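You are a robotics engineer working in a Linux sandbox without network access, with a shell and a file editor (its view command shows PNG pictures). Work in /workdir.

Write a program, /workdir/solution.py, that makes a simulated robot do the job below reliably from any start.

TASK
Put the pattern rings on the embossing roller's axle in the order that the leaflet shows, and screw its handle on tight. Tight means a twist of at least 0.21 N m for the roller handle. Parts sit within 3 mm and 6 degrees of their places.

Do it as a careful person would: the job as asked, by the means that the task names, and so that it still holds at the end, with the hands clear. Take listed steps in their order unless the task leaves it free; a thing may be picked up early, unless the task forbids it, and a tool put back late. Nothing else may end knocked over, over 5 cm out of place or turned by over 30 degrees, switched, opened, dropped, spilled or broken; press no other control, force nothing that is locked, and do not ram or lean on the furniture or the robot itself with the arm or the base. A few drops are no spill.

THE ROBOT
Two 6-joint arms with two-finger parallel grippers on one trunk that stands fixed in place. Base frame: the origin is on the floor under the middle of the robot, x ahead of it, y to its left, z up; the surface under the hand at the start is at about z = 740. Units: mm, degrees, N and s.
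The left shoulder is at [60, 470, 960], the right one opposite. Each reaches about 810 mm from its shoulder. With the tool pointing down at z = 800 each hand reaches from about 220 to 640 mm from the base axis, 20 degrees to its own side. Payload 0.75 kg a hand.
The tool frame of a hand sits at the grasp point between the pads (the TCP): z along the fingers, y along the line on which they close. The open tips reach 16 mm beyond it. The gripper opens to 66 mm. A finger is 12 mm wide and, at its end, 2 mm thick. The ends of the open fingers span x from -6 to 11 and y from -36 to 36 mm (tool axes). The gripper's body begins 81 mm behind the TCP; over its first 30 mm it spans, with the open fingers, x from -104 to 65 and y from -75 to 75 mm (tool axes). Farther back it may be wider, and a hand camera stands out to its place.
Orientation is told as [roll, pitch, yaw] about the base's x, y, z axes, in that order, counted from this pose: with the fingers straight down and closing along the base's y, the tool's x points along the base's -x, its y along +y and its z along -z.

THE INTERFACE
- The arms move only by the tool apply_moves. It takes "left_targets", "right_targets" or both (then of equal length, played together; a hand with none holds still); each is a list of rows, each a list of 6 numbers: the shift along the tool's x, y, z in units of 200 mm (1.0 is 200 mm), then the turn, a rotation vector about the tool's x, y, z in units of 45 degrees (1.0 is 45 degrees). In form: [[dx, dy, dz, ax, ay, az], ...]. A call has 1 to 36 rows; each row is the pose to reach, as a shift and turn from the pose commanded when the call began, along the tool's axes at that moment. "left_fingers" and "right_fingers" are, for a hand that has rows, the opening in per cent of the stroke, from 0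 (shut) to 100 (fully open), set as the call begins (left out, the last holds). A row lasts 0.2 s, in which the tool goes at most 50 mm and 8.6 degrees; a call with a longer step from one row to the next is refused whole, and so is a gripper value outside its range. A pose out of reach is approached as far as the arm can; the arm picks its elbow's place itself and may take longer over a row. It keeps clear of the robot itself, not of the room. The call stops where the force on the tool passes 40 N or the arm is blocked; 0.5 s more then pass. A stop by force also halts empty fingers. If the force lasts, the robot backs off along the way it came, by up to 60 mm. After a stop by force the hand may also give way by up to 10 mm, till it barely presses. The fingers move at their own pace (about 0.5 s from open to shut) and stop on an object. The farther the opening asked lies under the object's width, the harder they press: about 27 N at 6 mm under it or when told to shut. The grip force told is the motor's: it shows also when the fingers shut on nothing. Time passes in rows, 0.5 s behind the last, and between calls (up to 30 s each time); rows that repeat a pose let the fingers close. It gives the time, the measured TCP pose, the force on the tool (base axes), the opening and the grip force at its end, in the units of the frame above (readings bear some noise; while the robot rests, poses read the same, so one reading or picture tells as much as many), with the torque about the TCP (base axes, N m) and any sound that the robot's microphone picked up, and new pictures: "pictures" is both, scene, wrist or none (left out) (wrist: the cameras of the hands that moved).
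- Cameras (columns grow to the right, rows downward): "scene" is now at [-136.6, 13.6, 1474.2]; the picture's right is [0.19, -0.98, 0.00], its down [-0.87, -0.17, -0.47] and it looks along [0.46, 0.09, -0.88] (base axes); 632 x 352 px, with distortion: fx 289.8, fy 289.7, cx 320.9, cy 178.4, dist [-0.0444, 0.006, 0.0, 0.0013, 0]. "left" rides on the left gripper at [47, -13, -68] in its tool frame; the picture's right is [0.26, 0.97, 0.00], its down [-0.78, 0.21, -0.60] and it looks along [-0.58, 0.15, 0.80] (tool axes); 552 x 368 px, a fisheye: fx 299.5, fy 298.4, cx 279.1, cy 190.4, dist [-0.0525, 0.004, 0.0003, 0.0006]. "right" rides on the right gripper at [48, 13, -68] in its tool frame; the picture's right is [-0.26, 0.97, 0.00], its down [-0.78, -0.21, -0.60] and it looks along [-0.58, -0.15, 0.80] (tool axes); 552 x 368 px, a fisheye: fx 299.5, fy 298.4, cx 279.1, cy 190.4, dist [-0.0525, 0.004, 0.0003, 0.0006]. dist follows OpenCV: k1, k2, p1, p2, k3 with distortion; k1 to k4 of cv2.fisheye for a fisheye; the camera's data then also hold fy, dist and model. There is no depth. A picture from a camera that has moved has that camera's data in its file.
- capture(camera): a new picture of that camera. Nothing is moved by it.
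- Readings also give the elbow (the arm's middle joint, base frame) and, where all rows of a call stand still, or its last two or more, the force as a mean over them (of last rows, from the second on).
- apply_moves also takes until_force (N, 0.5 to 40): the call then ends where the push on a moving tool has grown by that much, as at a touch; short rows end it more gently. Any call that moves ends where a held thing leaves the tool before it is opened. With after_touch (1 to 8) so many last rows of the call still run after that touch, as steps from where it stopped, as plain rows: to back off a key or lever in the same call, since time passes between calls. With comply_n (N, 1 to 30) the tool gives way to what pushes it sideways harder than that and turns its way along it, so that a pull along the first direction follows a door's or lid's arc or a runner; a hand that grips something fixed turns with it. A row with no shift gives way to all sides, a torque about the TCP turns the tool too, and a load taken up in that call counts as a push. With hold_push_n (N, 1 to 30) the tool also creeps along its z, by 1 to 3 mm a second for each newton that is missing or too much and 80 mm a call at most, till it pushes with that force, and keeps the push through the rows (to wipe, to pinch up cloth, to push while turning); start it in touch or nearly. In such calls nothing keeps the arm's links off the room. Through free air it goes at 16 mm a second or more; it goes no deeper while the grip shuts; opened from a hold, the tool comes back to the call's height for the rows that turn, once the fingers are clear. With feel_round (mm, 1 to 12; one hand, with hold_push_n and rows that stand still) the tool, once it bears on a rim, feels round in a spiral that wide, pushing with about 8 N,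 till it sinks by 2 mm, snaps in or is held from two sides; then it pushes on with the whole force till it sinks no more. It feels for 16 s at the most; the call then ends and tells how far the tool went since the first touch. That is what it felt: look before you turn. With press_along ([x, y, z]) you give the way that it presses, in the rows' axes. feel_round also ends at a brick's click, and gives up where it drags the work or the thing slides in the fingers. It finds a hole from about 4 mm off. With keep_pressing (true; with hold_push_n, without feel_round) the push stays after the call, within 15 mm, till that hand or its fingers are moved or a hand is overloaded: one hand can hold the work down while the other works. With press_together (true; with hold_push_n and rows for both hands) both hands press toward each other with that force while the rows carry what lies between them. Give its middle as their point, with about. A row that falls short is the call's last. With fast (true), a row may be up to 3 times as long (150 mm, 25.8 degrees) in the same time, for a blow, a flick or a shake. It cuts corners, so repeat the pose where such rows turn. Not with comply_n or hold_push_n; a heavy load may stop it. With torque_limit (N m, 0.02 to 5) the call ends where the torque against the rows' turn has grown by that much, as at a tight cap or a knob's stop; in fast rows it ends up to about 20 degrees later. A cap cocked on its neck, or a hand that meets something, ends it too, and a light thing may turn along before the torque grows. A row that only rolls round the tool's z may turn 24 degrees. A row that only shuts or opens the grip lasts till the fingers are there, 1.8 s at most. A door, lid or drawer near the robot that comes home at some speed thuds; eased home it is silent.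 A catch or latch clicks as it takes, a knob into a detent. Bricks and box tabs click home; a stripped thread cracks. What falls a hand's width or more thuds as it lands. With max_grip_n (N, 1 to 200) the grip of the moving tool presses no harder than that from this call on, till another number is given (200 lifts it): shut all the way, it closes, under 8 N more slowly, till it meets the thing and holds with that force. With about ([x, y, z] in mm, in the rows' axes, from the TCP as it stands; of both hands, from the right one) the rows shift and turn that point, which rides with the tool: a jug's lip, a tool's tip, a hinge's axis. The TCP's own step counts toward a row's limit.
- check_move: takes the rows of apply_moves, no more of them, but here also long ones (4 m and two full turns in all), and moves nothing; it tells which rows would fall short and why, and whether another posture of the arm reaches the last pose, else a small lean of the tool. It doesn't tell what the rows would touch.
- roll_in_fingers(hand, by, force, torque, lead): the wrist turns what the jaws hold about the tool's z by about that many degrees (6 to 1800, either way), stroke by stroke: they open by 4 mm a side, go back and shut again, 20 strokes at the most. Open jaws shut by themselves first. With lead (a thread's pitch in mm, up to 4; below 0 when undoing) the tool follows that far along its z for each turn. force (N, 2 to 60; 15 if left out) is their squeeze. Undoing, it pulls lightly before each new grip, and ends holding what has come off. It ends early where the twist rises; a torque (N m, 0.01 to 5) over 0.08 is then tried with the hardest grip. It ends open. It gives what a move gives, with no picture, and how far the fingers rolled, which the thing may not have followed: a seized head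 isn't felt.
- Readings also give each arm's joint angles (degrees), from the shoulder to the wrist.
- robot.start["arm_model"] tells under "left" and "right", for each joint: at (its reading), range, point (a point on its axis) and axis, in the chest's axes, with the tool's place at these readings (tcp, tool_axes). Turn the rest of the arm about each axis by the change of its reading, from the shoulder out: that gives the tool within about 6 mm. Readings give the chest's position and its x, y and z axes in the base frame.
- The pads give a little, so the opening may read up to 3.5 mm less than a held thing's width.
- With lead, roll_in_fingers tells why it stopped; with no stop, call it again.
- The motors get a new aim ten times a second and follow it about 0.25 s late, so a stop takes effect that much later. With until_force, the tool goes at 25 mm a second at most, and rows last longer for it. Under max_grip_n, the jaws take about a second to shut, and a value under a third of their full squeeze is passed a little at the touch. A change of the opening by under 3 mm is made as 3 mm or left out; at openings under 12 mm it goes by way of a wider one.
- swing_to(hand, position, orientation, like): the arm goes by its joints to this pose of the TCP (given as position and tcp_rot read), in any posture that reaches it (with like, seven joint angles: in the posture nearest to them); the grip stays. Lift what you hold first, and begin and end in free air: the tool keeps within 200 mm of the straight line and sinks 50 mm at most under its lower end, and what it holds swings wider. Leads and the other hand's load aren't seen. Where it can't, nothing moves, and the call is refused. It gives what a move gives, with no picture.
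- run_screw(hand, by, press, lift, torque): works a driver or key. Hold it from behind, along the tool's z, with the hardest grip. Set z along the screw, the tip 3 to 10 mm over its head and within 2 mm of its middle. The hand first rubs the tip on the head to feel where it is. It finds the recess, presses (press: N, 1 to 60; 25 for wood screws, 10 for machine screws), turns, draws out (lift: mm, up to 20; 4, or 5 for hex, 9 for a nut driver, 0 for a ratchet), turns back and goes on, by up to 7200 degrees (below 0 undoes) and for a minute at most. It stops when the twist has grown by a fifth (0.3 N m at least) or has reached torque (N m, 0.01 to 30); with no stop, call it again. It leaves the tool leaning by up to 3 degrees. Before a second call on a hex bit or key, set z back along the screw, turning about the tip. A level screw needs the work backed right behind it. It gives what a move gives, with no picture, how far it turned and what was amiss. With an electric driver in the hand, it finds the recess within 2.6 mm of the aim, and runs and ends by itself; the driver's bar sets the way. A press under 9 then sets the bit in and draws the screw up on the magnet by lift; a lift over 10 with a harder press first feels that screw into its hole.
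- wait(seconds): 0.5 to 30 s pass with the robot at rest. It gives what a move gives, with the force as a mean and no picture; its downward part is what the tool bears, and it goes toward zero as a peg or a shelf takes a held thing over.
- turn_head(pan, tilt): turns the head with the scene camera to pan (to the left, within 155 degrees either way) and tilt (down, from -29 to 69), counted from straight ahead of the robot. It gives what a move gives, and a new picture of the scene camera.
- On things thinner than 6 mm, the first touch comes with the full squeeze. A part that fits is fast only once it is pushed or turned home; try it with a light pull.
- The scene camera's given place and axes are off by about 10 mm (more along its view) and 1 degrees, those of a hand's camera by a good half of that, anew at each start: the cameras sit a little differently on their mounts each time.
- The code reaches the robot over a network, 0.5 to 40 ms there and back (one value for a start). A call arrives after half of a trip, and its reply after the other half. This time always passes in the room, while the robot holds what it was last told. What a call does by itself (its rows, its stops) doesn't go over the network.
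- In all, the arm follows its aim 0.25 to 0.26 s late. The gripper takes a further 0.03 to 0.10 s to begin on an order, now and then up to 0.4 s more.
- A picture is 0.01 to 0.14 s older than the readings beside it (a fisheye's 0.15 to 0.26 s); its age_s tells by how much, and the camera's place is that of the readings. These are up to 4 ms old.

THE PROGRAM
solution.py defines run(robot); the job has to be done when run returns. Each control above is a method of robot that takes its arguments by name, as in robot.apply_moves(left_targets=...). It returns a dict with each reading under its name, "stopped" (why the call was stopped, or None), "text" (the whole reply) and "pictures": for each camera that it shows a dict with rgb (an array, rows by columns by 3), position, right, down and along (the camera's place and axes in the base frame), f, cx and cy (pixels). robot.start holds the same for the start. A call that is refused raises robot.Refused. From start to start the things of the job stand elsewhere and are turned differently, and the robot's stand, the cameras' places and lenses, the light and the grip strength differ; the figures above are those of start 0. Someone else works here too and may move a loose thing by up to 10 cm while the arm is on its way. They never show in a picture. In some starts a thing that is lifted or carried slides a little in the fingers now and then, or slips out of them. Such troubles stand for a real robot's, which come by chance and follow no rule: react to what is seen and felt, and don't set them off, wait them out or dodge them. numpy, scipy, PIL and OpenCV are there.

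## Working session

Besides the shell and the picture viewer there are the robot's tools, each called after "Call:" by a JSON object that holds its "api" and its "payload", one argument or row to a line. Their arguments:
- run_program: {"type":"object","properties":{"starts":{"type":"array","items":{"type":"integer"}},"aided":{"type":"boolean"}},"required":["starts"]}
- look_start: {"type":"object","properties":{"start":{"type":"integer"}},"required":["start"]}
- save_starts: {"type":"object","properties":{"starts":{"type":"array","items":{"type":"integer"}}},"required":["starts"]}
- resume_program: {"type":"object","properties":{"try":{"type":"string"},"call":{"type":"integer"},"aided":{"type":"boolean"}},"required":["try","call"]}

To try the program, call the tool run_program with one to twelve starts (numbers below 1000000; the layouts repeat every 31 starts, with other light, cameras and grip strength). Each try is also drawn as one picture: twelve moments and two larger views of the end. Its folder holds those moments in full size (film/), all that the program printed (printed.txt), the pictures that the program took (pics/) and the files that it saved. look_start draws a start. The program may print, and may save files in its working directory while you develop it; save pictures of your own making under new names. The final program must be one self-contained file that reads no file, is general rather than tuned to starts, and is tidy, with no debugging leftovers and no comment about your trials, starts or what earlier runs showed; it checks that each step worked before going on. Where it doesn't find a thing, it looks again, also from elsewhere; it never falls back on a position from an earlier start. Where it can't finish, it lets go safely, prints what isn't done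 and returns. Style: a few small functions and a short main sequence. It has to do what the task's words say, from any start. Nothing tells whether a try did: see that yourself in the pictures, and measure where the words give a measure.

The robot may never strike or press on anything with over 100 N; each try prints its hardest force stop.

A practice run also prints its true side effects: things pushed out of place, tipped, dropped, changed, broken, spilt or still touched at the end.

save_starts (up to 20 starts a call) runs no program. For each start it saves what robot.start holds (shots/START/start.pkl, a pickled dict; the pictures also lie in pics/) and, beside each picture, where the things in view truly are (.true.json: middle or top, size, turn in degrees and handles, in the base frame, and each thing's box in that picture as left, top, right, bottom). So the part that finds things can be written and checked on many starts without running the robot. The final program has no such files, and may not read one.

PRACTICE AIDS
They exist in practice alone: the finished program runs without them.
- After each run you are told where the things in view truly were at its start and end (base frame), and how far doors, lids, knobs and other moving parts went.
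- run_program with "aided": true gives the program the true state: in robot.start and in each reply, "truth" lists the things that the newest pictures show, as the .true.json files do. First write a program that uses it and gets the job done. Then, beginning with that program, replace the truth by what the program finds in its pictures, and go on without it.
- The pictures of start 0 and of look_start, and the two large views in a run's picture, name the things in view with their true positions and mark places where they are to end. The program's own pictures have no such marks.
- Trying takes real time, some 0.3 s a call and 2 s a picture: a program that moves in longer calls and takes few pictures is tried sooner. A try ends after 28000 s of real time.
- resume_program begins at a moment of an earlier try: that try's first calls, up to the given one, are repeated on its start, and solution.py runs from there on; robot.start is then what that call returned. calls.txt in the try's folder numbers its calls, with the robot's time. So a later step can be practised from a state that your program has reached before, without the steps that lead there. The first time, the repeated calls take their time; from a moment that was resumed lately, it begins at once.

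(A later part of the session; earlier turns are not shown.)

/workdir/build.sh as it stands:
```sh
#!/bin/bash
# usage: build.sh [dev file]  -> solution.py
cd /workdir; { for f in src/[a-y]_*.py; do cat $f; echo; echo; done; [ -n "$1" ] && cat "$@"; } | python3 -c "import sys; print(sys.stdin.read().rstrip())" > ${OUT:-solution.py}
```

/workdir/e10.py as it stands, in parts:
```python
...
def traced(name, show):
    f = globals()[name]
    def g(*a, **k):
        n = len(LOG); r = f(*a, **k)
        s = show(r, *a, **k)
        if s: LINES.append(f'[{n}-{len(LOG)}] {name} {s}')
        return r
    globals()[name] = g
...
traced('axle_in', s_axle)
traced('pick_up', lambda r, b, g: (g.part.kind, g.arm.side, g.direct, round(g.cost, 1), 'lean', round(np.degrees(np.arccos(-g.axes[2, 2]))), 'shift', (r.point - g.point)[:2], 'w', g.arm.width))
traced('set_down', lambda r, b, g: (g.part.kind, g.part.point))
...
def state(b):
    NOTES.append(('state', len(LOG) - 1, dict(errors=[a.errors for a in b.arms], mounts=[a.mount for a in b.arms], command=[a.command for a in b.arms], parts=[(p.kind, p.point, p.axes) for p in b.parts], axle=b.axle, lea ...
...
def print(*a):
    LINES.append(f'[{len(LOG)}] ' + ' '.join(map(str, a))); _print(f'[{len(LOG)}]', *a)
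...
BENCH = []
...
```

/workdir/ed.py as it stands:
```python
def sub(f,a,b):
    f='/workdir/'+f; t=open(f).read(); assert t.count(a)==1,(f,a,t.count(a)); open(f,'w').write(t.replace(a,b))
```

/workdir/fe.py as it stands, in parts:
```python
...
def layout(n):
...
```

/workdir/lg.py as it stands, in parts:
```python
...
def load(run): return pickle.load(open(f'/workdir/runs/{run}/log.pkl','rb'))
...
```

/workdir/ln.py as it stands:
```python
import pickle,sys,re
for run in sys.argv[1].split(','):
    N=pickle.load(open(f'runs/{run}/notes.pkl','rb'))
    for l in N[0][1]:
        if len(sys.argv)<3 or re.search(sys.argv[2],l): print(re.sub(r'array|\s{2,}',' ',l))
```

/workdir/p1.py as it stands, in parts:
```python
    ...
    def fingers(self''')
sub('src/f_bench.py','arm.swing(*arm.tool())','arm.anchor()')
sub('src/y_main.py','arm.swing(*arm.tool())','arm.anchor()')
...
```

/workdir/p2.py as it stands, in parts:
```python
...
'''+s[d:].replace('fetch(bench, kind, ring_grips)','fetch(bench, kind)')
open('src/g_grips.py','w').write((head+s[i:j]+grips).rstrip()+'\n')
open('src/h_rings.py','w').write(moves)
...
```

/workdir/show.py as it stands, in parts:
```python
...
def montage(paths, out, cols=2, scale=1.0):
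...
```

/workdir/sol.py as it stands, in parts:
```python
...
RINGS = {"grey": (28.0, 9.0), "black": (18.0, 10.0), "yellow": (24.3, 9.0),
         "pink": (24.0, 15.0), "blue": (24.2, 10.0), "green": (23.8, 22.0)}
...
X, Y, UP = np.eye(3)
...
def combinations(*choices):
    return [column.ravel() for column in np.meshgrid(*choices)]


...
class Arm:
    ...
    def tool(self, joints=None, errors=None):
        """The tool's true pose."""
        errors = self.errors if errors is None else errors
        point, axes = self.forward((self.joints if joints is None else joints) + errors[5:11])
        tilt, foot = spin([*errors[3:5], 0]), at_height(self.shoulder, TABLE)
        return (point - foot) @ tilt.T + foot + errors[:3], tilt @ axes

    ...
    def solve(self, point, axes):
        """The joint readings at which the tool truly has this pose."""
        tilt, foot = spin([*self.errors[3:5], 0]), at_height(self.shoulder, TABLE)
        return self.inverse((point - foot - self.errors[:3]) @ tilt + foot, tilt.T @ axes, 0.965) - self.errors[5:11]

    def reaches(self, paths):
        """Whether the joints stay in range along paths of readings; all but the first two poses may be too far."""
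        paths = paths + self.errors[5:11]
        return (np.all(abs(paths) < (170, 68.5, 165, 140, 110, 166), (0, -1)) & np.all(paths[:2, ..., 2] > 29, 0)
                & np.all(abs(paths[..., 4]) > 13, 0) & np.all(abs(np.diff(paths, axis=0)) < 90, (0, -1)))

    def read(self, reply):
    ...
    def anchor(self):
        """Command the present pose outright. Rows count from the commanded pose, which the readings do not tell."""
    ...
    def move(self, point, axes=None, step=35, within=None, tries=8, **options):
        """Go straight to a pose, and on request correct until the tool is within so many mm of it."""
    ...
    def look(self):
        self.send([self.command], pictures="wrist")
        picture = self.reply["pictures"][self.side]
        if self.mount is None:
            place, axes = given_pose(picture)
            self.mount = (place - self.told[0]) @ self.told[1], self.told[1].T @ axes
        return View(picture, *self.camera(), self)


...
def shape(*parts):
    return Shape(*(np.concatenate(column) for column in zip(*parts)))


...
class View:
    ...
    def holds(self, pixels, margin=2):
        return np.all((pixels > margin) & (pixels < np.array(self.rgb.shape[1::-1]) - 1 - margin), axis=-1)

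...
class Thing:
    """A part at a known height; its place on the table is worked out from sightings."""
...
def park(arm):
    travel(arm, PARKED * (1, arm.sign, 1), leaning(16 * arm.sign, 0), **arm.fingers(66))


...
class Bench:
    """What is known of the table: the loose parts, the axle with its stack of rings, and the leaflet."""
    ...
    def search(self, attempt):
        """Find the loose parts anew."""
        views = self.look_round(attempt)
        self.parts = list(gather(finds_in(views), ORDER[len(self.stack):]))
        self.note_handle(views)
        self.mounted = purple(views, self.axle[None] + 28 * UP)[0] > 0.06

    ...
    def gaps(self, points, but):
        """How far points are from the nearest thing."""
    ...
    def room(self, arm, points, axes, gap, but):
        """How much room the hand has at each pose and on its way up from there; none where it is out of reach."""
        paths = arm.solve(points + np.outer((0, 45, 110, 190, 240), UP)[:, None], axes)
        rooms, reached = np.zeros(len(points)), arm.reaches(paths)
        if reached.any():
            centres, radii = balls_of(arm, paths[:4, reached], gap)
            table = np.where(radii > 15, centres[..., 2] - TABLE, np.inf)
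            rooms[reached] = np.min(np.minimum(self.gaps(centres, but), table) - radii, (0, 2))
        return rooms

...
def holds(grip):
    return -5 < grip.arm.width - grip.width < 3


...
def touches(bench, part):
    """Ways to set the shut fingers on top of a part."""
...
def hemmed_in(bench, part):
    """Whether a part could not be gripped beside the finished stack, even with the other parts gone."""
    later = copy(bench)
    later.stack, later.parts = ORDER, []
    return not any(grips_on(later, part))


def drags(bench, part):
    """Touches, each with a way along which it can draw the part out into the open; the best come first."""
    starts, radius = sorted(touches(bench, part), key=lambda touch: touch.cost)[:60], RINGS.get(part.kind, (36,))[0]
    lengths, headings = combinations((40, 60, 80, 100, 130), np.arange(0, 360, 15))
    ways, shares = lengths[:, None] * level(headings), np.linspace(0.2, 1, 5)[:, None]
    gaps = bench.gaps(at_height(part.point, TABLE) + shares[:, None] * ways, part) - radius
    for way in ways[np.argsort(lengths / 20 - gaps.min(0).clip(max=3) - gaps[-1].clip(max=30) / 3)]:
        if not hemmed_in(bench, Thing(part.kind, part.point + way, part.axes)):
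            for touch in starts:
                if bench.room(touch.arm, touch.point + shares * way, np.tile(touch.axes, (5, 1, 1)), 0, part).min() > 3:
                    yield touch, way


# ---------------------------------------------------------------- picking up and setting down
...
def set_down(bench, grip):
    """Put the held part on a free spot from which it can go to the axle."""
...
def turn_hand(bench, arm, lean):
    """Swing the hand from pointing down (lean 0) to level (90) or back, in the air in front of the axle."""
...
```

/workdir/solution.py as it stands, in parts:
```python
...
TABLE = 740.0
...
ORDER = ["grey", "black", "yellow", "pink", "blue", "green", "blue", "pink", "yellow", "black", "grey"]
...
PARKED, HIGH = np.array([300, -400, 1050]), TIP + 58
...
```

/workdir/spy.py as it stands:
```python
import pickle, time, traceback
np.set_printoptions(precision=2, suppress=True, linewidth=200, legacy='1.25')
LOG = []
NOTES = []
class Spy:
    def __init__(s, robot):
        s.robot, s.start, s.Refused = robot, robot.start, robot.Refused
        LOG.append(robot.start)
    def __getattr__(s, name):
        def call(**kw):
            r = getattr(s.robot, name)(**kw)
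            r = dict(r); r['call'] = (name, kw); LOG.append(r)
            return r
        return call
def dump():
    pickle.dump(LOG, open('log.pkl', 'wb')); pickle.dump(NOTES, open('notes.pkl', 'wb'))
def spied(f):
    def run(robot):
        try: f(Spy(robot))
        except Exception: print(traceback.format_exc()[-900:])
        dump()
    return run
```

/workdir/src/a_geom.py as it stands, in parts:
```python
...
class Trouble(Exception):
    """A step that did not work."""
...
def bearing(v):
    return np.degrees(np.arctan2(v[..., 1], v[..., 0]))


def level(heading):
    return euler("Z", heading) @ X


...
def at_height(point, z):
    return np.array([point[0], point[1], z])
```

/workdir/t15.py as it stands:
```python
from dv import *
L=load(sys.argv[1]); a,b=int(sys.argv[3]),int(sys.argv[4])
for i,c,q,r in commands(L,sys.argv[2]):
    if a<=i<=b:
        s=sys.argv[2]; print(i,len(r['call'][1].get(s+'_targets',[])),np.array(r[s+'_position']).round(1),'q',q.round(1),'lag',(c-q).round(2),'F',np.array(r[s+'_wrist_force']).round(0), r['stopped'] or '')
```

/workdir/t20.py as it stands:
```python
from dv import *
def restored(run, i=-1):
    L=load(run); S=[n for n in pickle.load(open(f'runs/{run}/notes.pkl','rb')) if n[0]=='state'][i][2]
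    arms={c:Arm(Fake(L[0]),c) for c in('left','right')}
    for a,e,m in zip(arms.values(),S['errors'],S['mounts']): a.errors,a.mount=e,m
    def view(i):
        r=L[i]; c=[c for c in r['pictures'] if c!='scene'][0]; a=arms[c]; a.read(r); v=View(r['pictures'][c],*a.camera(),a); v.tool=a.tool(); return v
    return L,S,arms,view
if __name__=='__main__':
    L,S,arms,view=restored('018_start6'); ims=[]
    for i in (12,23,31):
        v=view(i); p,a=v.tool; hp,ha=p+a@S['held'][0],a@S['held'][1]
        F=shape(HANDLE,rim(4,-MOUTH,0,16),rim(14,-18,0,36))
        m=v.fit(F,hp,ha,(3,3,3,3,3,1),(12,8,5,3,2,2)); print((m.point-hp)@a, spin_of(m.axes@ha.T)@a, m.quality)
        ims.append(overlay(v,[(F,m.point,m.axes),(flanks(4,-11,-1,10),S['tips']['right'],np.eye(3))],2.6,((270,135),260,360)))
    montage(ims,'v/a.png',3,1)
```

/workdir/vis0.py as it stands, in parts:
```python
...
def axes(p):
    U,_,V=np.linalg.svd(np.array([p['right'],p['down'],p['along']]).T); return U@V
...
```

```bash
cd /workdir && cat > fe5.py <<'E'
from fe import *
b=layout(14); p=[p for p in b.parts if p.kind=='green'][0]
import json,glob
for f in glob.glob('shots/14/pics/*.true.json'):
    print([(t['name'],t['centre']) for t in json.load(open(f))['things'] if 'leaflet' in t['name']])
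for t in touches(b,p):
    print(t.arm.side,t.point,bearing(t.axes[:,2]),t.cost,t.arm.solve(t.point,t.axes))
    for h in range(0,360,15):
        row=[]
        for L in (20,40,60,80,100):
            way=L*level(h); r=b.room(t.arm,t.point[None]+way,t.axes[None],0,p)[0]
            row.append(f'{r:3.0f}{"-" if hemmed_in(b,Thing(p.kind,p.point+way)) else "+"}{b.gaps(at_height(p.point,TABLE)[None]+way,p)[0]:3.0f}')
        if any(float(x[:3])>2 for x in row): print(h,*row,sep='  |')
    break
E
python fe5.py
```

```text
[]
[]
[]
left [623.61  61.91 774.85] -66.59478532793723 -5.632055978570528 [29.13 67.57 41.27 38.07 41.78 30.25]
60  |  7- 40  | 16- 31  |  0- 22  |  0- 13  |  0-  4
75  |  1- 44  |  8- 40  | 22- 35  | 31- 31  | 27+ 26
90  | -4- 49  | -1- 49  | 13- 49  | 32+ 49  | 42+ 49
105  | -8- 54  |-10- 54  |  6- 48  | 16- 43  | 19- 38
```

```bash
cd /workdir && cat > p3.py <<'E'
s=open('src/g_grips.py').read(); a=s.index('def drags')
s=s[:a]+'''def drags(bench, part):
    """Touches, each with a way along which it can draw the part out into the open; the best come first."""
    lengths, headings = combinations((50, 70, 90, 110, 130), np.arange(0, 360, 5))
    paths = np.linspace(0, lengths[:, None] * level(headings), 7)
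    gaps = bench.gaps(at_height(part.point, TABLE) + paths, part) - RINGS.get(part.kind, (30,))[0]
    ranked = np.argsort(lengths / 20 - gaps.min(0).clip(max=5) - gaps[-1].clip(max=30) / 3)
    paths = paths[:, ranked[gaps.min(0)[ranked] > min(gaps[0, 0], 0) - 1]]
    for touch in sorted(touches(bench, part), key=lambda touch: touch.cost)[:40]:
        rooms = bench.room(touch.arm, touch.point + paths, touch.axes, 0, part).min(0)
        for way in paths[-1, rooms > 2]:
            if not hemmed_in(bench, Thing(part.kind, part.point + way, part.axes)):
                yield touch, way
'''
open('src/g_grips.py','w').write(s)
from ed import sub
sub('src/f_bench.py','''        paths = arm.solve(points + np.outer((0, 45, 110, 190, 240), UP)[:, None], axes)
        rooms, reached = np.zeros(len(points)), arm.reaches(paths)
''','''        paths = arm.solve(np.array([points + rise * UP for rise in (0, 45, 110, 190, 240)]), axes)
        rooms, reached = np.zeros(points.shape[:-1]), arm.reaches(paths)
''')
E
python p3.py && OUT=sol.py ./build.sh && python fe4.py
```

```text
2 [540  60] early-yellow[ 72 -27][  8 -49]r10 relay-handle 1s
3 [490  10] late-yellow[ 80 -29][  8 -49]r10 1s
4 [490 -90] early-grey[73 11][ 12 -48]r10 2s
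8 [540  10] tight-pink5 1s
11 [540  10] early-grey[90 26][12 48]r18 2s
12 [490  10] early-grey[63  6][ 0 50]r11 early-handle[ 150 -230][ 21 -45]r15 relay-handle 3s
13 [540  60] early-grey[ 70 -57][-25 -43]r14 tight-blue5 1s
14 [540 110] early-green[ 95 -67][23 86]r8 tight-green5 relay-blue relay-handle 1s
17 [490 -90] tight-handle6 relay-handle 1s
18 [440  60] tight-grey3 1s
19 [540  10] early-blue[92 26][-99  83]r11 1s
20 [540  60] early-green[ 71 -43][ 21 -45]r10 relay-handle 1s
23 [440  10] early-black[69  5][12 48]r12 3s
24 [440 -40] early-blue[59 -6][ 28 -40]r10 3s
26 [540 -40] early-blue[77 24][17 46]r10 1s
27 [440 -40] early-handle[ 93 -13][ -8 -49]r12 relay-handle 2s
28 [440  10] early-black[77 -1][21 45]r12 2s
30 [490  10] early-grey[61 17][43 24]r10 2s
```

```bash
cd /workdir && cat > src/y_main.py <<'E'
# ---------------------------------------------------------------- the job

def clear_hands(bench):
    """Put down what is held and bring both hands back to their resting poses."""
    for arm in bench.arms:
        grip = bench.held if bench.held and bench.held.arm is arm and holds(bench.held) else None
        if grip is None and arm.width > 10:
            arm.grip(arm.width + 14)
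        arm.move(at_height(arm.tool()[0], HIGH + 40))
        if arm.bent < 0:
            turn_hand(bench, arm, 0)
        if grip:
            set_down(bench, grip)
    bench.held = None
    for arm in bench.arms:
        park(arm)
        arm.anchor()


def persist(bench, step):
    """Try a step until it works. After a mishap, the hands are cleared and the table is looked over again."""
    for attempt in range(8):
        try:
            if attempt:
                clear_hands(bench)
                if step is not Bench.survey:
                    bench.search(attempt)
            return step(bench, attempt)
        except (Trouble, bench.robot.Refused) as trouble:
            print(f"Trying again: {trouble}")
    raise Trouble("too many attempts failed")


def run(robot):
    bench = Bench(robot)
    try:
        for step in [Bench.survey, make_room, *[add_ring] * len(ORDER), add_handle]:
            persist(bench, step)
        print("The rings are on the axle and the handle is tight.")
    except Trouble as trouble:
        print(f"Not done, as {trouble}: {len(ORDER) - len(bench.stack)} rings are not on, and the handle is not tight.")
    try:
        clear_hands(bench)
    except (Trouble, robot.Refused) as trouble:
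        print(f"The hands are not back at rest: {trouble}")
E
cat > e11.py <<'E'
traced('draw_out', lambda r, b, parts: (parts[0].kind, parts[0].point))
_persist = persist
def persist(b, step):
    if not BENCH: BENCH.append(b)
    _persist(b, step); state(b)
run = spied(run)
E
python - <<'E'
from ed import sub
sub('e10.py',"""'shift', (r.point - g.point)[:2], 'w', g.arm.width))""","""'shift', r and (r.point - g.point)[:2], 'w', g.arm.width))""")
E
./build.sh spy.py e10.py e11.py; python -c "import solution"
```

```text
(no output)
```

Call:
{"api": "run_program", "payload": {
  "starts": [33,43,45,55,58,31]
}}

```text
start 33: the program ran to its end; ended at 1914 s after 926 calls; force stops 0; side effects: none; picture: runs/027_start33/film.png
truly, at the start (base frame, mm): guide ring middle [335.0, 230.0, 744.0], turned 3.0 degrees; spacer ring middle [454.0, 26.0, 745.0], turned -38.0 degrees; fluted ring middle [612.0, 33.0, 744.0], turned 95.0 degrees; ribbed ring middle [328.0, 71.0, 747.0], turned -81.0 degrees; beaded ring middle [587.0, 265.0, 745.0], turned -21.0 degrees; quilted ring middle [569.0, 164.0, 751.0], turned -80.0 degrees; beaded ring middle [594.0, -84.0, 745.0], turned 64.0 degrees; ribbed ring middle [496.0, 250.0, 747.0], turned 166.0 degrees; fluted ring middle [414.0, 147.0, 744.0], turned -162.0 degrees; spacer ring middle [463.0, -92.0, 745.0], turned -27.0 degrees; guide ring middle [701.0, -226.0, 744.0], turned 16.0 degrees; roller handle middle [377.0, -175.0, 754.0], turned -10.0 degrees; roller axle middle [540.0, 60.0, 845.0], turned -90.0 degrees; sugar rose middle [392.0, 510.0, 781.0], turned -90.0 degrees; short pillar middle [496.0, 510.0, 796.0], turned -90.0 degrees; heart topper middle [444.0, 535.0, 796.0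], turned -90.0 degrees
truly, at the end (base frame, mm): guide ring middle [540.0, 60.0, 806.0], turned 23.0 degrees; spacer ring middle [454.0, 26.0, 745.0], turned -38.0 degrees; fluted ring middle [618.0, 31.0, 744.0], turned 97.0 degrees; ribbed ring middle [541.0, 60.0, 837.0], turned -46.0 degrees; beaded ring middle [541.0, 60.0, 849.0], turned -34.0 degrees; quilted ring middle [540.0, 61.0, 865.0], turned -80.0 degrees; beaded ring middle [540.0, 60.0, 881.0], turned 93.0 degrees; ribbed ring middle [540.0, 60.0, 894.0], turned 171.0 degrees; fluted ring middle [541.0, 60.0, 825.0], turned -141.0 degrees; spacer ring middle [540.0, 60.0, 816.0], turned -13.0 degrees; guide ring middle [701.0, -226.0, 744.0], turned 16.0 degrees; roller handle middle [377.0, -175.0, 754.0], turned -10.0 degrees; sugar rose middle [392.0, 510.0, 781.0], turned -90.0 degrees; heart topper middle [444.0, 535.0, 796.0], turned -90.0 degrees; sugar rose middle [392.0, 560.0, 781.0], turned -90.0 degrees; pink macaron box right front ear middle [366.0, -391.0, 741.0], turned to -0.0 degrees (shut 90.0, open 0.0)
truly, parts that move: pink macaron box right front ear turns from 90 (shut) to 0 (open) degrees: -0 at the start, -0 to -0 on the way, -0 at the end; pink macaron box right side turns from 90 (shut) to 0 (open) degrees: -0 at the start, -0 to -0 on the way, -0 at the end; pink macaron box front wall turns from 90 (shut) to 0 (open) degrees: -0 at the start, -0 to -0 on the way, -0 at the end; pink macaron box wall top turns from 90 (shut) to 0 (open) degrees: -0 at the start, -0 to -0 on the way, -0 at the end; pink macaron box inner wall turns from 90 (shut) to 0 (open) degrees: 0 at the start, 0 to 0 on the way, 0 at the end
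[228] Trying again: the right hand was stopped: stopped in row 3 (right hand): the held thing left the tool; the commanded pose is now the measured one
[362] Trying again: the yellow part cannot be brought to the axle
[444] Trying again: the yellow part cannot be brought to the axle
[522] Trying again: the yellow part cannot be brought to the axle
[600] Trying again: the yellow part cannot be brought to the axle
[681] Trying again: the yellow part cannot be brought to the axle
[759] Trying again: the yellow part cannot be brought to the axle
[837] Trying again: the yellow part cannot be brought to the axle
[919] Trying again: the yellow part cannot be brought to the axle
[919] Not done, as too many attempts failed: 3 rings are not on, and the handle is not tight.

start 43: the program ran to its end; ended at 847 s after 469 calls; force stops 0; side effects: none; picture: runs/027_start43/film.png
truly, at the start (base frame, mm): guide ring middle [466.0, 242.0, 744.0], turned -179.0 degrees; spacer ring middle [379.0, -75.0, 745.0], turned -3.0 degrees; fluted ring middle [482.0, 133.0, 744.0], turned 118.0 degrees; ribbed ring middle [531.0, -195.0, 747.0], turned -90.0 degrees; beaded ring middle [582.0, 115.0, 745.0], turned -123.0 degrees; quilted ring middle [316.0, 192.0, 751.0], turned -154.0 degrees; beaded ring middle [354.0, -271.0, 745.0], turned 24.0 degrees; ribbed ring middle [339.0, 48.0, 747.0], turned 132.0 degrees; fluted ring middle [514.0, -97.0, 744.0], turned -114.0 degrees; spacer ring middle [405.0, 173.0, 745.0], turned -99.0 degrees; guide ring middle [553.0, 16.0, 744.0], turned 172.0 degrees; roller handle middle [649.0, -219.0, 754.0], turned -170.0 degrees; roller axle middle [490.0, 10.0, 845.0], turned -90.0 degrees; pink macaron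 box inner wall middle [412.0, -388.0, 741.0], turned to 0.0 degrees (shut 90.0, open 0.0); sugar rose middle [342.0, 460.0, 781.0], turned -90.0 degrees; pink macaron box wall top middle [412.0, -415.0, 741.0], turned to -0.0 degrees (shut 90.0, open 0.0)
truly, at the end (base frame, mm): guide ring middle [490.0, 10.0, 806.0], turned 179.0 degrees; fluted ring middle [490.0, 10.0, 906.0], turned 127.0 degrees; ribbed ring middle [491.0, 10.0, 894.0], turned -54.0 degrees; beaded ring middle [490.0, 10.0, 882.0], turned -89.0 degrees; quilted ring middle [490.0, 10.0, 866.0], turned -130.0 degrees; beaded ring middle [490.0, 10.0, 850.0], turned 56.0 degrees; ribbed ring middle [490.0, 10.0, 837.0], turned 126.0 degrees; fluted ring middle [490.0, 10.0, 825.0], turned -98.0 degrees; spacer ring middle [490.0, 10.0, 916.0], turned -88.0 degrees; guide ring middle [490.0, 10.0, 925.0], turned -136.0 degrees; roller handle middle [490.0, 10.0, 957.0], turned 98.0 degrees; sugar rose middle [342.0, 460.0, 781.0], turned -90.0 degrees; heart topper middle [394.0, 485.0, 796.0], turned -90.0 degrees; sugar rose middle [342.0, 510.0, 781.0], turned -90.0 degrees; short pillar middle [446.0, 460.0, 796.0], turned -90.0 degrees; pink macaron box right front ear middle [316.0, -441.0, 741.0], turned to -0.0 degrees (shut 90.0, open 0.0)
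truly, parts that move: pink macaron box inner wall turns from 90 (shut) to 0 (open) degrees: 0 at the start, 0 to 0 on the way, 0 at the end; pink macaron box wall top turns from 90 (shut) to 0 (open) degrees: -0 at the start, -0 to -0 on the way, -0 at the end; pink macaron box right front ear turns from 90 (shut) to 0 (open) degrees: -0 at the start, -0 to -0 on the way, -0 at the end; pink macaron box front wall turns from 90 (shut) to 0 (open) degrees: -0 at the start, -0 to -0 on the way, -0 at the end; pink macaron box left front ear turns from 90 (shut) to 0 (open) degrees: -0 at the start, -0 to -0 on the way, -0 at the end
[460] The rings are on the axle and the handle is tight.

start 45: the program ran to its end; ended at 1511 s after 741 calls; force stops 0; side effects: none; picture: runs/027_start45/film.png
truly, at the start (base frame, mm): guide ring middle [614.0, 311.0, 744.0], turned -30.0 degrees; spacer ring middle [352.0, -139.0, 745.0], turned -179.0 degrees; fluted ring middle [463.0, 205.0, 744.0], turned 154.0 degrees; ribbed ring middle [465.0, 118.0, 747.0], turned -70.0 degrees; beaded ring middle [361.0, 346.0, 745.0], turned 106.0 degrees; quilted ring middle [635.0, 43.0, 751.0], turned -169.0 degrees; beaded ring middle [547.0, -213.0, 745.0], turned -37.0 degrees; ribbed ring middle [347.0, 47.0, 747.0], turned 120.0 degrees; fluted ring middle [382.0, -47.0, 744.0], turned -134.0 degrees; spacer ring middle [605.0, 388.0, 745.0], turned 111.0 degrees; guide ring middle [485.0, -108.0, 744.0], turned 2.0 degrees; roller handle middle [655.0, -156.0, 754.0], turned 65.0 degrees; roller axle middle [540.0, 110.0, 845.0], turned -90.0 degrees; sugar rose middle [392.0, 560.0, 781.0], turned -90.0 degrees; pink macaron box inner wall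 middle [462.0, -288.0, 741.0], turned to 0.0 degrees (shut 90.0, open 0.0); heart topper middle [444.0, 585.0, 796.0], turned -90.0 degrees
truly, at the end (base frame, mm): guide ring middle [540.0, 110.0, 806.0], turned -61.0 degrees; fluted ring middle [540.0, 110.0, 906.0], turned 169.0 degrees; ribbed ring middle [540.0, 110.0, 837.0], turned -88.0 degrees; beaded ring middle [539.0, 110.0, 850.0], turned 120.0 degrees; quilted ring middle [540.0, 110.0, 866.0], turned -164.0 degrees; beaded ring middle [540.0, 110.0, 882.0], turned 8.0 degrees; ribbed ring middle [540.0, 110.0, 894.0], turned 155.0 degrees; fluted ring middle [540.0, 110.0, 825.0], turned -114.0 degrees; spacer ring middle [540.0, 110.0, 916.0], turned 78.0 degrees; guide ring middle [540.0, 110.0, 925.0], turned -1.0 degrees; roller handle middle [540.0, 110.0, 957.0], turned 125.0 degrees; pink macaron box right side middle [366.0, -443.0, 741.0], turned to -0.0 degrees (shut 90.0, open 0.0); pink macaron box right front ear middle [366.0, -341.0, 741.0], turned to -0.0 degrees (shut 90.0, open 0.0); sugar rose middle [392.0, 560.0, 781.0], turned -90.0 degrees; heart topper middle [444.0, 585.0, 796.0], turned -90.0 degrees; pink macaron box right back ear middle [367.0, -544.0, 741.0], turned to 0.0 degrees (shut 90.0, open 0.0)
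truly, parts that move: pink macaron box inner wall turns from 90 (shut) to 0 (open) degrees: 0 at the start, 0 to 0 on the way, 0 at the end; pink macaron box right side turns from 90 (shut) to 0 (open) degrees: -0 at the start, -0 to -0 on the way, -0 at the end; pink macaron box right front ear turns from 90 (shut) to 0 (open) degrees: -0 at the start, -0 to -0 on the way, -0 at the end; pink macaron box right back ear turns from 90 (shut) to 0 (open) degrees: 0 at the start, 0 to 0 on the way, 0 at the end; pink macaron box wall top turns from 90 (shut) to 0 (open) degrees: -0 at the start, -0 to -0 on the way, -0 at the end; pink macaron box front wall turns from 90 (shut) to 0 (open) degrees: -0 at the start, -0 to -0 on the way, -0 at the end; pink macaron box left front ear turns from 90 (shut) to 0 (open) degrees: -0 at the start, -0 to -0 on the way, -0 at the end
[193] Trying again: the blue part is not where it was
[242] Trying again: the blue part is not where it was
[289] Trying again: the blue part is not where it was
[336] Trying again: the blue part is not where it was
[385] Trying again: the blue part is not where it was
[732] The rings are on the axle and the handle is tight.

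start 55: the program ran to its end; ended at 1768 s after 815 calls; force stops 0; side effects: none; picture: runs/027_start55/film.png
truly, at the start (base frame, mm): guide ring middle [326.0, 142.0, 744.0], turned -78.0 degrees; spacer ring middle [251.0, 137.0, 745.0], turned 72.0 degrees; fluted ring middle [591.0, 224.0, 744.0], turned 86.0 degrees; ribbed ring middle [365.0, -300.0, 747.0], turned 38.0 degrees; beaded ring middle [499.0, -46.0, 745.0], turned -104.0 degrees; quilted ring middle [295.0, -27.0, 751.0], turned 157.0 degrees; beaded ring middle [374.0, -4.0, 745.0], turned 20.0 degrees; ribbed ring middle [433.0, 95.0, 747.0], turned -103.0 degrees; fluted ring middle [359.0, -105.0, 744.0], turned 99.0 degrees; spacer ring middle [475.0, -160.0, 745.0], turned 35.0 degrees; guide ring middle [269.0, -227.0, 744.0], turned 129.0 degrees; roller handle middle [545.0, -208.0, 754.0], turned 175.0 degrees; roller axle middle [440.0, -40.0, 845.0], turned -90.0 degrees
truly, at the end (base frame, mm): guide ring middle [440.0, -39.0, 806.0], turned -96.0 degrees; spacer ring middle [440.0, -39.0, 915.0], turned 112.0 degrees; fluted ring middle [440.0, -40.0, 906.0], turned 67.0 degrees; ribbed ring middle [440.0, -39.0, 894.0], turned 79.0 degrees; beaded ring middle [440.0, -39.0, 881.0], turned -101.0 degrees; quilted ring middle [440.0, -40.0, 865.0], turned 169.0 degrees; beaded ring middle [440.0, -40.0, 849.0], turned 22.0 degrees; ribbed ring middle [441.0, -40.0, 837.0], turned -92.0 degrees; fluted ring middle [441.0, -40.0, 825.0], turned 98.0 degrees; guide ring middle [440.0, -39.0, 925.0], turned 91.0 degrees; roller handle middle [545.0, -208.0, 754.0], turned 175.0 degrees; heart topper middle [344.0, 435.0, 796.0], turned -90.0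 degrees; sugar rose middle [292.0, 410.0, 781.0], turned -90.0 degrees; sugar rose middle [292.0, 460.0, 781.0], turned -90.0 degrees; short pillar middle [396.0, 410.0, 796.0], turned -90.0 degrees; short pillar middle [396.0, 460.0, 796.0], turned -90.0 degrees
truly, parts that move: pink macaron box inner wall turns from 90 (shut) to 0 (open) degrees: 0 at the start, 0 to 0 on the way, 0 at the end; pink macaron box wall top turns from 90 (shut) to 0 (open) degrees: -0 at the start, -0 to -0 on the way, -0 at the end; pink macaron box right front ear turns from 90 (shut) to 0 (open) degrees: -0 at the start, -0 to -0 on the way, -0 at the end; pink macaron box front wall turns from 90 (shut) to 0 (open) degrees: -0 at the start, -0 to -0 on the way, -0 at the end; pink macaron box left front ear turns from 90 (shut) to 0 (open) degrees: -0 at the start, -0 to -0 on the way, -0 at the end
[89] Trying again: the hand met something on its way down
[228] Trying again: the blue part is not where it was
[418] Trying again: the hand met something on its way down
[521] Trying again: the handle part is not where it was
[563] Trying again: the handle part is not where it was
[603] Trying again: the handle part is not where it was
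[643] Trying again: the handle part is not where it was
[685] Trying again: the handle part is not where it was
[725] Trying again: the handle part is not where it was
[765] Trying again: the handle part is not where it was
[807] Trying again: the handle part is not where it was
[807] Not done, as too many attempts failed: 0 rings are not on, and the handle is not tight.

start 58: the program ran to its end; ended at 2211 s after 1030 calls; force stops 0; side effects: none; picture: runs/027_start58/film.png
truly, at the start (base frame, mm): guide ring middle [332.0, -79.0, 744.0], turned 12.0 degrees; spacer ring middle [276.0, 65.0, 745.0], turned -167.0 degrees; fluted ring middle [249.0, -172.0, 744.0], turned 11.0 degrees; ribbed ring middle [319.0, -310.0, 747.0], turned 131.0 degrees; beaded ring middle [465.0, 186.0, 745.0], turned 72.0 degrees; quilted ring middle [359.0, 49.0, 751.0], turned -142.0 degrees; beaded ring middle [355.0, -223.0, 745.0], turned -80.0 degrees; ribbed ring middle [376.0, 138.0, 747.0], turned -126.0 degrees; fluted ring middle [540.0, -287.0, 744.0], turned 3.0 degrees; spacer ring middle [263.0, 156.0, 745.0], turned -143.0 degrees; guide ring middle [427.0, -307.0, 744.0], turned -170.0 degrees; roller handle middle [528.0, -60.0, 754.0], turned 50.0 degrees; roller axle middle [440.0, -40.0, 845.0], turned -90.0 degrees; pink macaron box inner wall middle [362.0, -438.0, 741.0], turned to 0.0 degrees (shut 90.0, open 0.0); pink macaron box wall top middle [362.0, -465.0, 741.0], turned to -0.0 degrees (shut 90.0, open 0.0); leaflet middle [700.0, 2.0, 873.0], turned -90.0 degrees
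truly, at the end (base frame, mm): guide ring middle [440.0, -39.0, 806.0], turned 23.0 degrees; spacer ring middle [441.0, -40.0, 816.0], turned -115.0 degrees; fluted ring middle [440.0, -40.0, 906.0], turned 71.0 degrees; ribbed ring middle [440.0, -39.0, 894.0], turned 165.0 degrees; beaded ring middle [440.0, -40.0, 881.0], turned 75.0 degrees; quilted ring middle [441.0, -40.0, 865.0], turned -142.0 degrees; beaded ring middle [441.0, -40.0, 849.0], turned -52.0 degrees; ribbed ring middle [440.0, -39.0, 837.0], turned -140.0 degrees; fluted ring middle [440.0, -39.0, 825.0], turned 51.0 degrees; spacer ring middle [440.0, -40.0, 915.0], turned -91.0 degrees; guide ring middle [439.0, -40.0, 925.0], turned -125.0 degrees; roller handle middle [266.0, -113.0, 754.0], turned 151.0 degrees; heart topper middle [344.0, 435.0, 796.0], turned -90.0 degrees; sugar rose middle [292.0, 410.0, 781.0], turned -90.0 degrees; sugar rose middle [292.0, 460.0, 781.0], turned -90.0 degrees; short pillar middle [396.0, 410.0, 796.0], turned -90.0 degrees
truly, parts that move: pink macaron box inner wall turns from 90 (shut) to 0 (open) degrees: 0 at the start, 0 to 0 on the way, 0 at the end; pink macaron box wall top turns from 90 (shut) to 0 (open) degrees: -0 at the start, -0 to -0 on the way, -0 at the end; pink macaron box right front ear turns from 90 (shut) to 0 (open) degrees: -0 at the start, -0 to -0 on the way, -0 at the end; pink macaron box front wall turns from 90 (shut) to 0 (open) degrees: -0 at the start, -0 to -0 on the way, -0 at the end; pink macaron box left front ear turns from 90 (shut) to 0 (open) degrees: -0 at the start, -0 to -0 on the way, -0 at the end
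[92] Trying again: the hand met something on its way down
[161] Trying again: the hand met something on its way down
[223] Trying again: the hand met something on its way down
[288] Trying again: the hand met something on its way down
[414] Trying again: the hand met something on its way down
[630] Trying again: the hand met something on its way down
[744] Trying again: the handle part is not where it was
[785] Trying again: the handle part is not where it was
[824] Trying again: the handle part is not where it was
[863] Trying again: the handle part is not where it was
[904] Trying again: the handle part is not where it was
[943] Trying again: the handle part is not where it was
[982] Trying again: the handle part is not where it was
[1023] Trying again: the handle part is not where it was
[1023] Not done, as too many attempts failed: 0 rings are not on, and the handle is not tight.

start 31: the program ran to its end; ended at 815 s after 449 calls; force stops 0; side effects: none; picture: runs/027_start31/film.png
truly, at the start (base frame, mm): guide ring middle [248.0, -30.0, 744.0], turned 56.0 degrees; spacer ring middle [493.0, -83.0, 745.0], turned -19.0 degrees; fluted ring middle [280.0, 200.0, 744.0], turned 54.0 degrees; ribbed ring middle [394.0, -234.0, 747.0], turned -13.0 degrees; beaded ring middle [385.0, 174.0, 745.0], turned -168.0 degrees; quilted ring middle [467.0, 38.0, 751.0], turned -54.0 degrees; beaded ring middle [361.0, -345.0, 745.0], turned -17.0 degrees; ribbed ring middle [376.0, -95.0, 747.0], turned 56.0 degrees; fluted ring middle [568.0, -341.0, 744.0], turned -38.0 degrees; spacer ring middle [350.0, 88.0, 745.0], turned 90.0 degrees; guide ring middle [471.0, -151.0, 744.0], turned -90.0 degrees; roller handle middle [684.0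, -276.0, 754.0], turned 156.0 degrees; roller axle middle [440.0, -40.0, 845.0], turned -90.0 degrees; pink macaron box inner wall middle [362.0, -438.0, 741.0], turned to 0.0 degrees (shut 90.0, open 0.0); pink macaron box wall top middle [362.0, -465.0, 741.0], turned to -0.0 degrees (shut 90.0, open 0.0); leaflet middle [665.0, -2.0, 873.0], turned -91.0 degrees
truly, at the end (base frame, mm): guide ring middle [440.0, -40.0, 925.0], turned 112.0 degrees; spacer ring middle [440.0, -40.0, 916.0], turned -74.0 degrees; fluted ring middle [440.0, -40.0, 906.0], turned 80.0 degrees; ribbed ring middle [440.0, -40.0, 894.0], turned 9.0 degrees; beaded ring middle [440.0, -39.0, 850.0], turned -160.0 degrees; quilted ring middle [440.0, -40.0, 866.0], turned -21.0 degrees; beaded ring middle [440.0, -40.0, 882.0], turned 39.0 degrees; ribbed ring middle [440.0, -40.0, 837.0], turned 73.0 degrees; fluted ring middle [440.0, -40.0, 825.0], turned 15.0 degrees; guide ring middle [440.0, -40.0, 806.0], turned -59.0 degrees; roller handle middle [440.0, -40.0, 957.0], turned 174.0 degrees; heart topper middle [344.0, 435.0, 796.0], turned -90.0 degrees; sugar rose middle [292.0, 410.0, 781.0], turned -90.0 degrees; sugar rose middle [292.0, 460.0, 781.0], turned -90.0 degrees; short pillar middle [396.0, 410.0, 796.0], turned -90.0 degrees; short pillar middle [396.0, 460.0, 796.0], turned -90.0 degrees
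truly, parts that move: pink macaron box inner wall turns from 90 (shut) to 0 (open) degrees: 0 at the start, 0 to 0 on the way, 0 at the end; pink macaron box wall top turns from 90 (shut) to 0 (open) degrees: -0 at the start, -0 to -0 on the way, -0 at the end; pink macaron box right front ear turns from 90 (shut) to 0 (open) degrees: -0 at the start, -0 to -0 on the way, -0 at the end; pink macaron box front wall turns from 90 (shut) to 0 (open) degrees: -0 at the start, -0 to -0 on the way, -0 at the end; pink macaron box left front ear turns from 90 (shut) to 0 (open) degrees: -0 at the start, -0 to -0 on the way, -0 at the end
[440] The rings are on the axle and the handle is tight.
```

```bash
cd /workdir; python ln.py 027_start33 'draw_out|yellow' | head -12 | cut -c1-170; python t15.py 027_start33 left 33 46;  python t15.py 027_start33 right 33 46; echo; python ln.py 027_start58 | grep -B3 'met something' | grep -v axle_in | cut -c1-170;  python ln.py 027_start55 | grep -B3 'met something' | grep -v axle_in| cut -c1-170
```

```text
[33-40] draw_out ('yellow',  ([621.63, -20.27, 749. ]))
[98-107] pick_up ('yellow', 'left', True, -8.3, 'lean', 35, 'shift',  ([-2.27, -1.85]), 'w', 48.1)
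[110-110] ring_at ('yellow', ( ([ 2.6 , -1.97, 0.1 ]),  ([-0.39, 1.1 ]), 0.56, 'yellow'))
[123-123] ring_at ('yellow', ( ([0.09, 0.07, 0.57]),  ([0.14, 0.04]), 0.57, 'yellow'))
[325-333] draw_out ('yellow',  ([604.77, -20.44, 749. ]))
[334-338] pick_up ('yellow', 'right', True, -7.9, 'lean', 45, 'shift', None, 'w', 60.5)
[338-345] draw_out ('yellow',  ([617.23, -20.68, 749. ]))
[346-350] pick_up ('yellow', 'right', True, -7.9, 'lean', 45, 'shift', None, 'w', 60.7)
[350-357] draw_out ('yellow',  ([617.28, -20.91, 749. ]))
[358-362] pick_up ('yellow', 'right', True, -7.9, 'lean', 45, 'shift', None, 'w', 60.3)
[362] Trying again: the yellow part cannot be brought to the axle
[402-402] ring_at ('yellow', ( ([ 0.02, 0.01, -9.72]),  ([ 2.72, -0.21]), 0.62, 'pink'))
43 15 [503.6  60.8 988.2] q [ 50.7  33.8  61.1 -28.7  61.5  52. ] lag [ 0.07 -0.5  -0.82 -0.21  0.04 -0.15] F [-7.  9. -1.] 
44 1 [503.6  60.7 988.3] q [ 50.7  33.9  61.  -28.7  61.5  52. ] lag [ 0.06 -0.52 -0.77 -0.21  0.01 -0.14] F [-7.  8. -3.] 
45 16 [529.7  94.3 985.1] q [ 31.5  33.3  61.9  25.5  60.7 -53.6] lag [-0.12 -0.07 -1.48  0.16  0.64 -0.08] F [-10.   5.  -2.] 
46 1 [529.8  94.3 985.2] q [ 31.5  33.3  61.8  25.5  60.7 -53.5] lag [-0.11 -0.09 -1.43  0.17  0.61 -0.09] F [-10.   5.  -0.] 
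33 15 [594.4  17.5 998.8] q [ 39.8  53.9  28.3  12.3  50.  -15.6] lag [ 0.11 -1.05  0.44 -0.15 -0.94  0.31] F [-12. -10.  -3.] 
34 10 [594.4  18.1 785.3] q [ 39.7  65.4  47.   28.   21.1 -33.8] lag [-0.09 -0.4  -0.75  0.56 -0.53 -0.71] F [-6. -5.  2.] 
35 2 [594.5  17.3 770.4] q [ 39.7  67.2  46.5  29.3  20.  -35.3] lag [-0.07 -0.1  -1.08  1.05 -0.43 -1.1 ] F [-8. -5.  4.] 
36 2 [593.3  19.  769.1] q [ 39.8  67.3  46.7  31.2  19.6 -37.4] lag [ 0.12 -0.03 -1.4  -0.48 -0.05  0.67] F [-8. -4.  4.] 
37 3 [595.9  21.1 764. ] q [ 39.8  68.8  44.9  31.7  19.3 -37.9] lag [ 0.12 -0.01 -0.69 -0.71 -0.15  0.8 ] F [-7. -4.  7.] 
38 9 [599.3 -25.6 755.7] q [ 35.7  63.5  57.4  51.7  17.3 -61.1] lag [-0.56 -2.45  0.29  0.44 -0.2  -0.4 ] F [ 8.  6. -6.] 
39 9 [602.2 -32.1 805.7] q [ 35.1  57.   60.2  43.   20.  -51.7] lag [-0.15 -2.39 -0.34 -0.51  0.11  0.5 ] F [10.  6. -6.] 
41 8 [602.1 -34.8 998.8] q [ 35.1  43.4  47.9  19.2  42.6 -24.7] lag [-0.15 -1.88 -1.35 -0.09  0.05  0.01] F [ 1.  1. -3.] 
42 18 [ 300.9 -397.6 1051. ] q [ 17.2 -20.3 112.4  -0.6  88.1   2.4] lag [-0.12 -0.89 -0.01 -0.33  0.2  -0.08] F [6. 2. 2.] 

[78-85] pick_up ('black', 'right', True, -8.1, 'lean', 35, 'shift',  ([0.55, 1.74]), 'w', 33.8)
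[88-88] ring_at ('black', ( ([ 5.56, -1.73, -2.26]),  ([-0.26, -1.34]), 0.46, 'black'))
[92] Trying again: the hand met something on its way down
--
[143-151] pick_up ('black', 'right', True, -7.9, 'lean', 35, 'shift',  ([0.22, 0.96]), 'w', 33.9)
[154-154] ring_at ('black', ( ([ 5.96, -1.63, -2.28]),  ([ 0.1 , -1.38]), 0.46, 'black'))
[161] Trying again: the hand met something on its way down
--
[209-216] pick_up ('black', 'right', True, -7.9, 'lean', 35, 'shift',  ([0.41, 2.13]), 'w', 33.9)
[219-219] ring_at ('black', ( ([ 6.3 , -2.24, -1.65]),  ([ 0.77, -0.97]), 0.55, 'black'))
[223] Trying again: the hand met something on its way down
--
[271-278] pick_up ('black', 'right', True, -7.9, 'lean', 35, 'shift',  ([1.36, 1.89]), 'w', 33.9)
[281-281] ring_at ('black', ( ([ 5.68, -2.57, -1.91]),  ([-0.4 , -0.97]), 0.47, 'black'))
[288] Trying again: the hand met something on its way down
--
[392-400] pick_up ('pink', 'right', True, -8.7, 'lean', 35, 'shift',  ([1.21, 2.21]), 'w', 46.2)
[403-403] ring_at ('pink', ( ([ 5.69, -1.44, -1.27]),  ([-0.66, -0.22]), 0.52, 'pink'))
[414] Trying again: the hand met something on its way down
--
[614-623] pick_up ('black', 'right', True, -7.6, 'lean', 35, 'shift',  ([1.45, 2.79]), 'w', 34.7)
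[626-626] ring_at ('black', ( ([ 5.91, -2.66, -1.28]),  ([ 0.43, -0.05]), 0.56, 'black'))
[630] Trying again: the hand met something on its way down
[70-80] pick_up ('black', 'right', True, -8.4, 'lean', 35, 'shift',  ([ 1.17, -0.78]), 'w', 34.0)
[83-83] ring_at ('black', ( ([ 3.25, -0.91, -1.24]),  ([-1.67, -0.7 ]), 0.51, 'black'))
[89] Trying again: the hand met something on its way down
--
[401-410] pick_up ('black', 'right', True, -7.6, 'lean', 35, 'shift',  ([-1.22, 0.98]), 'w', 35.0)
[413-413] ring_at ('black', ( ([ 5.22, 0.79, -1.75]),  ([-0.92, -0.96]), 0.45, 'black'))
[418] Trying again: the hand met something on its way down
```

```bash
cd /workdir && cat > t25.py <<'E'
from t23 import *
ims=[]
for run,i in (('027_start45',192),('027_start45',241),('027_start55',520),('027_start58',743),('027_start55',227),('027_start58',784)):
    L=load(run); r=L[i]; c=list(r['pictures'])[0]; im=r['pictures'][c]['rgb'][...,::-1].copy(); cv2.putText(im,f'{run} {i} {c}',(3,15),0,.5,(0,0,255),1); ims.append(im)
montage(ims,'v/a.png',3,1)
E
python t25.py
```

```text
(no output)
```

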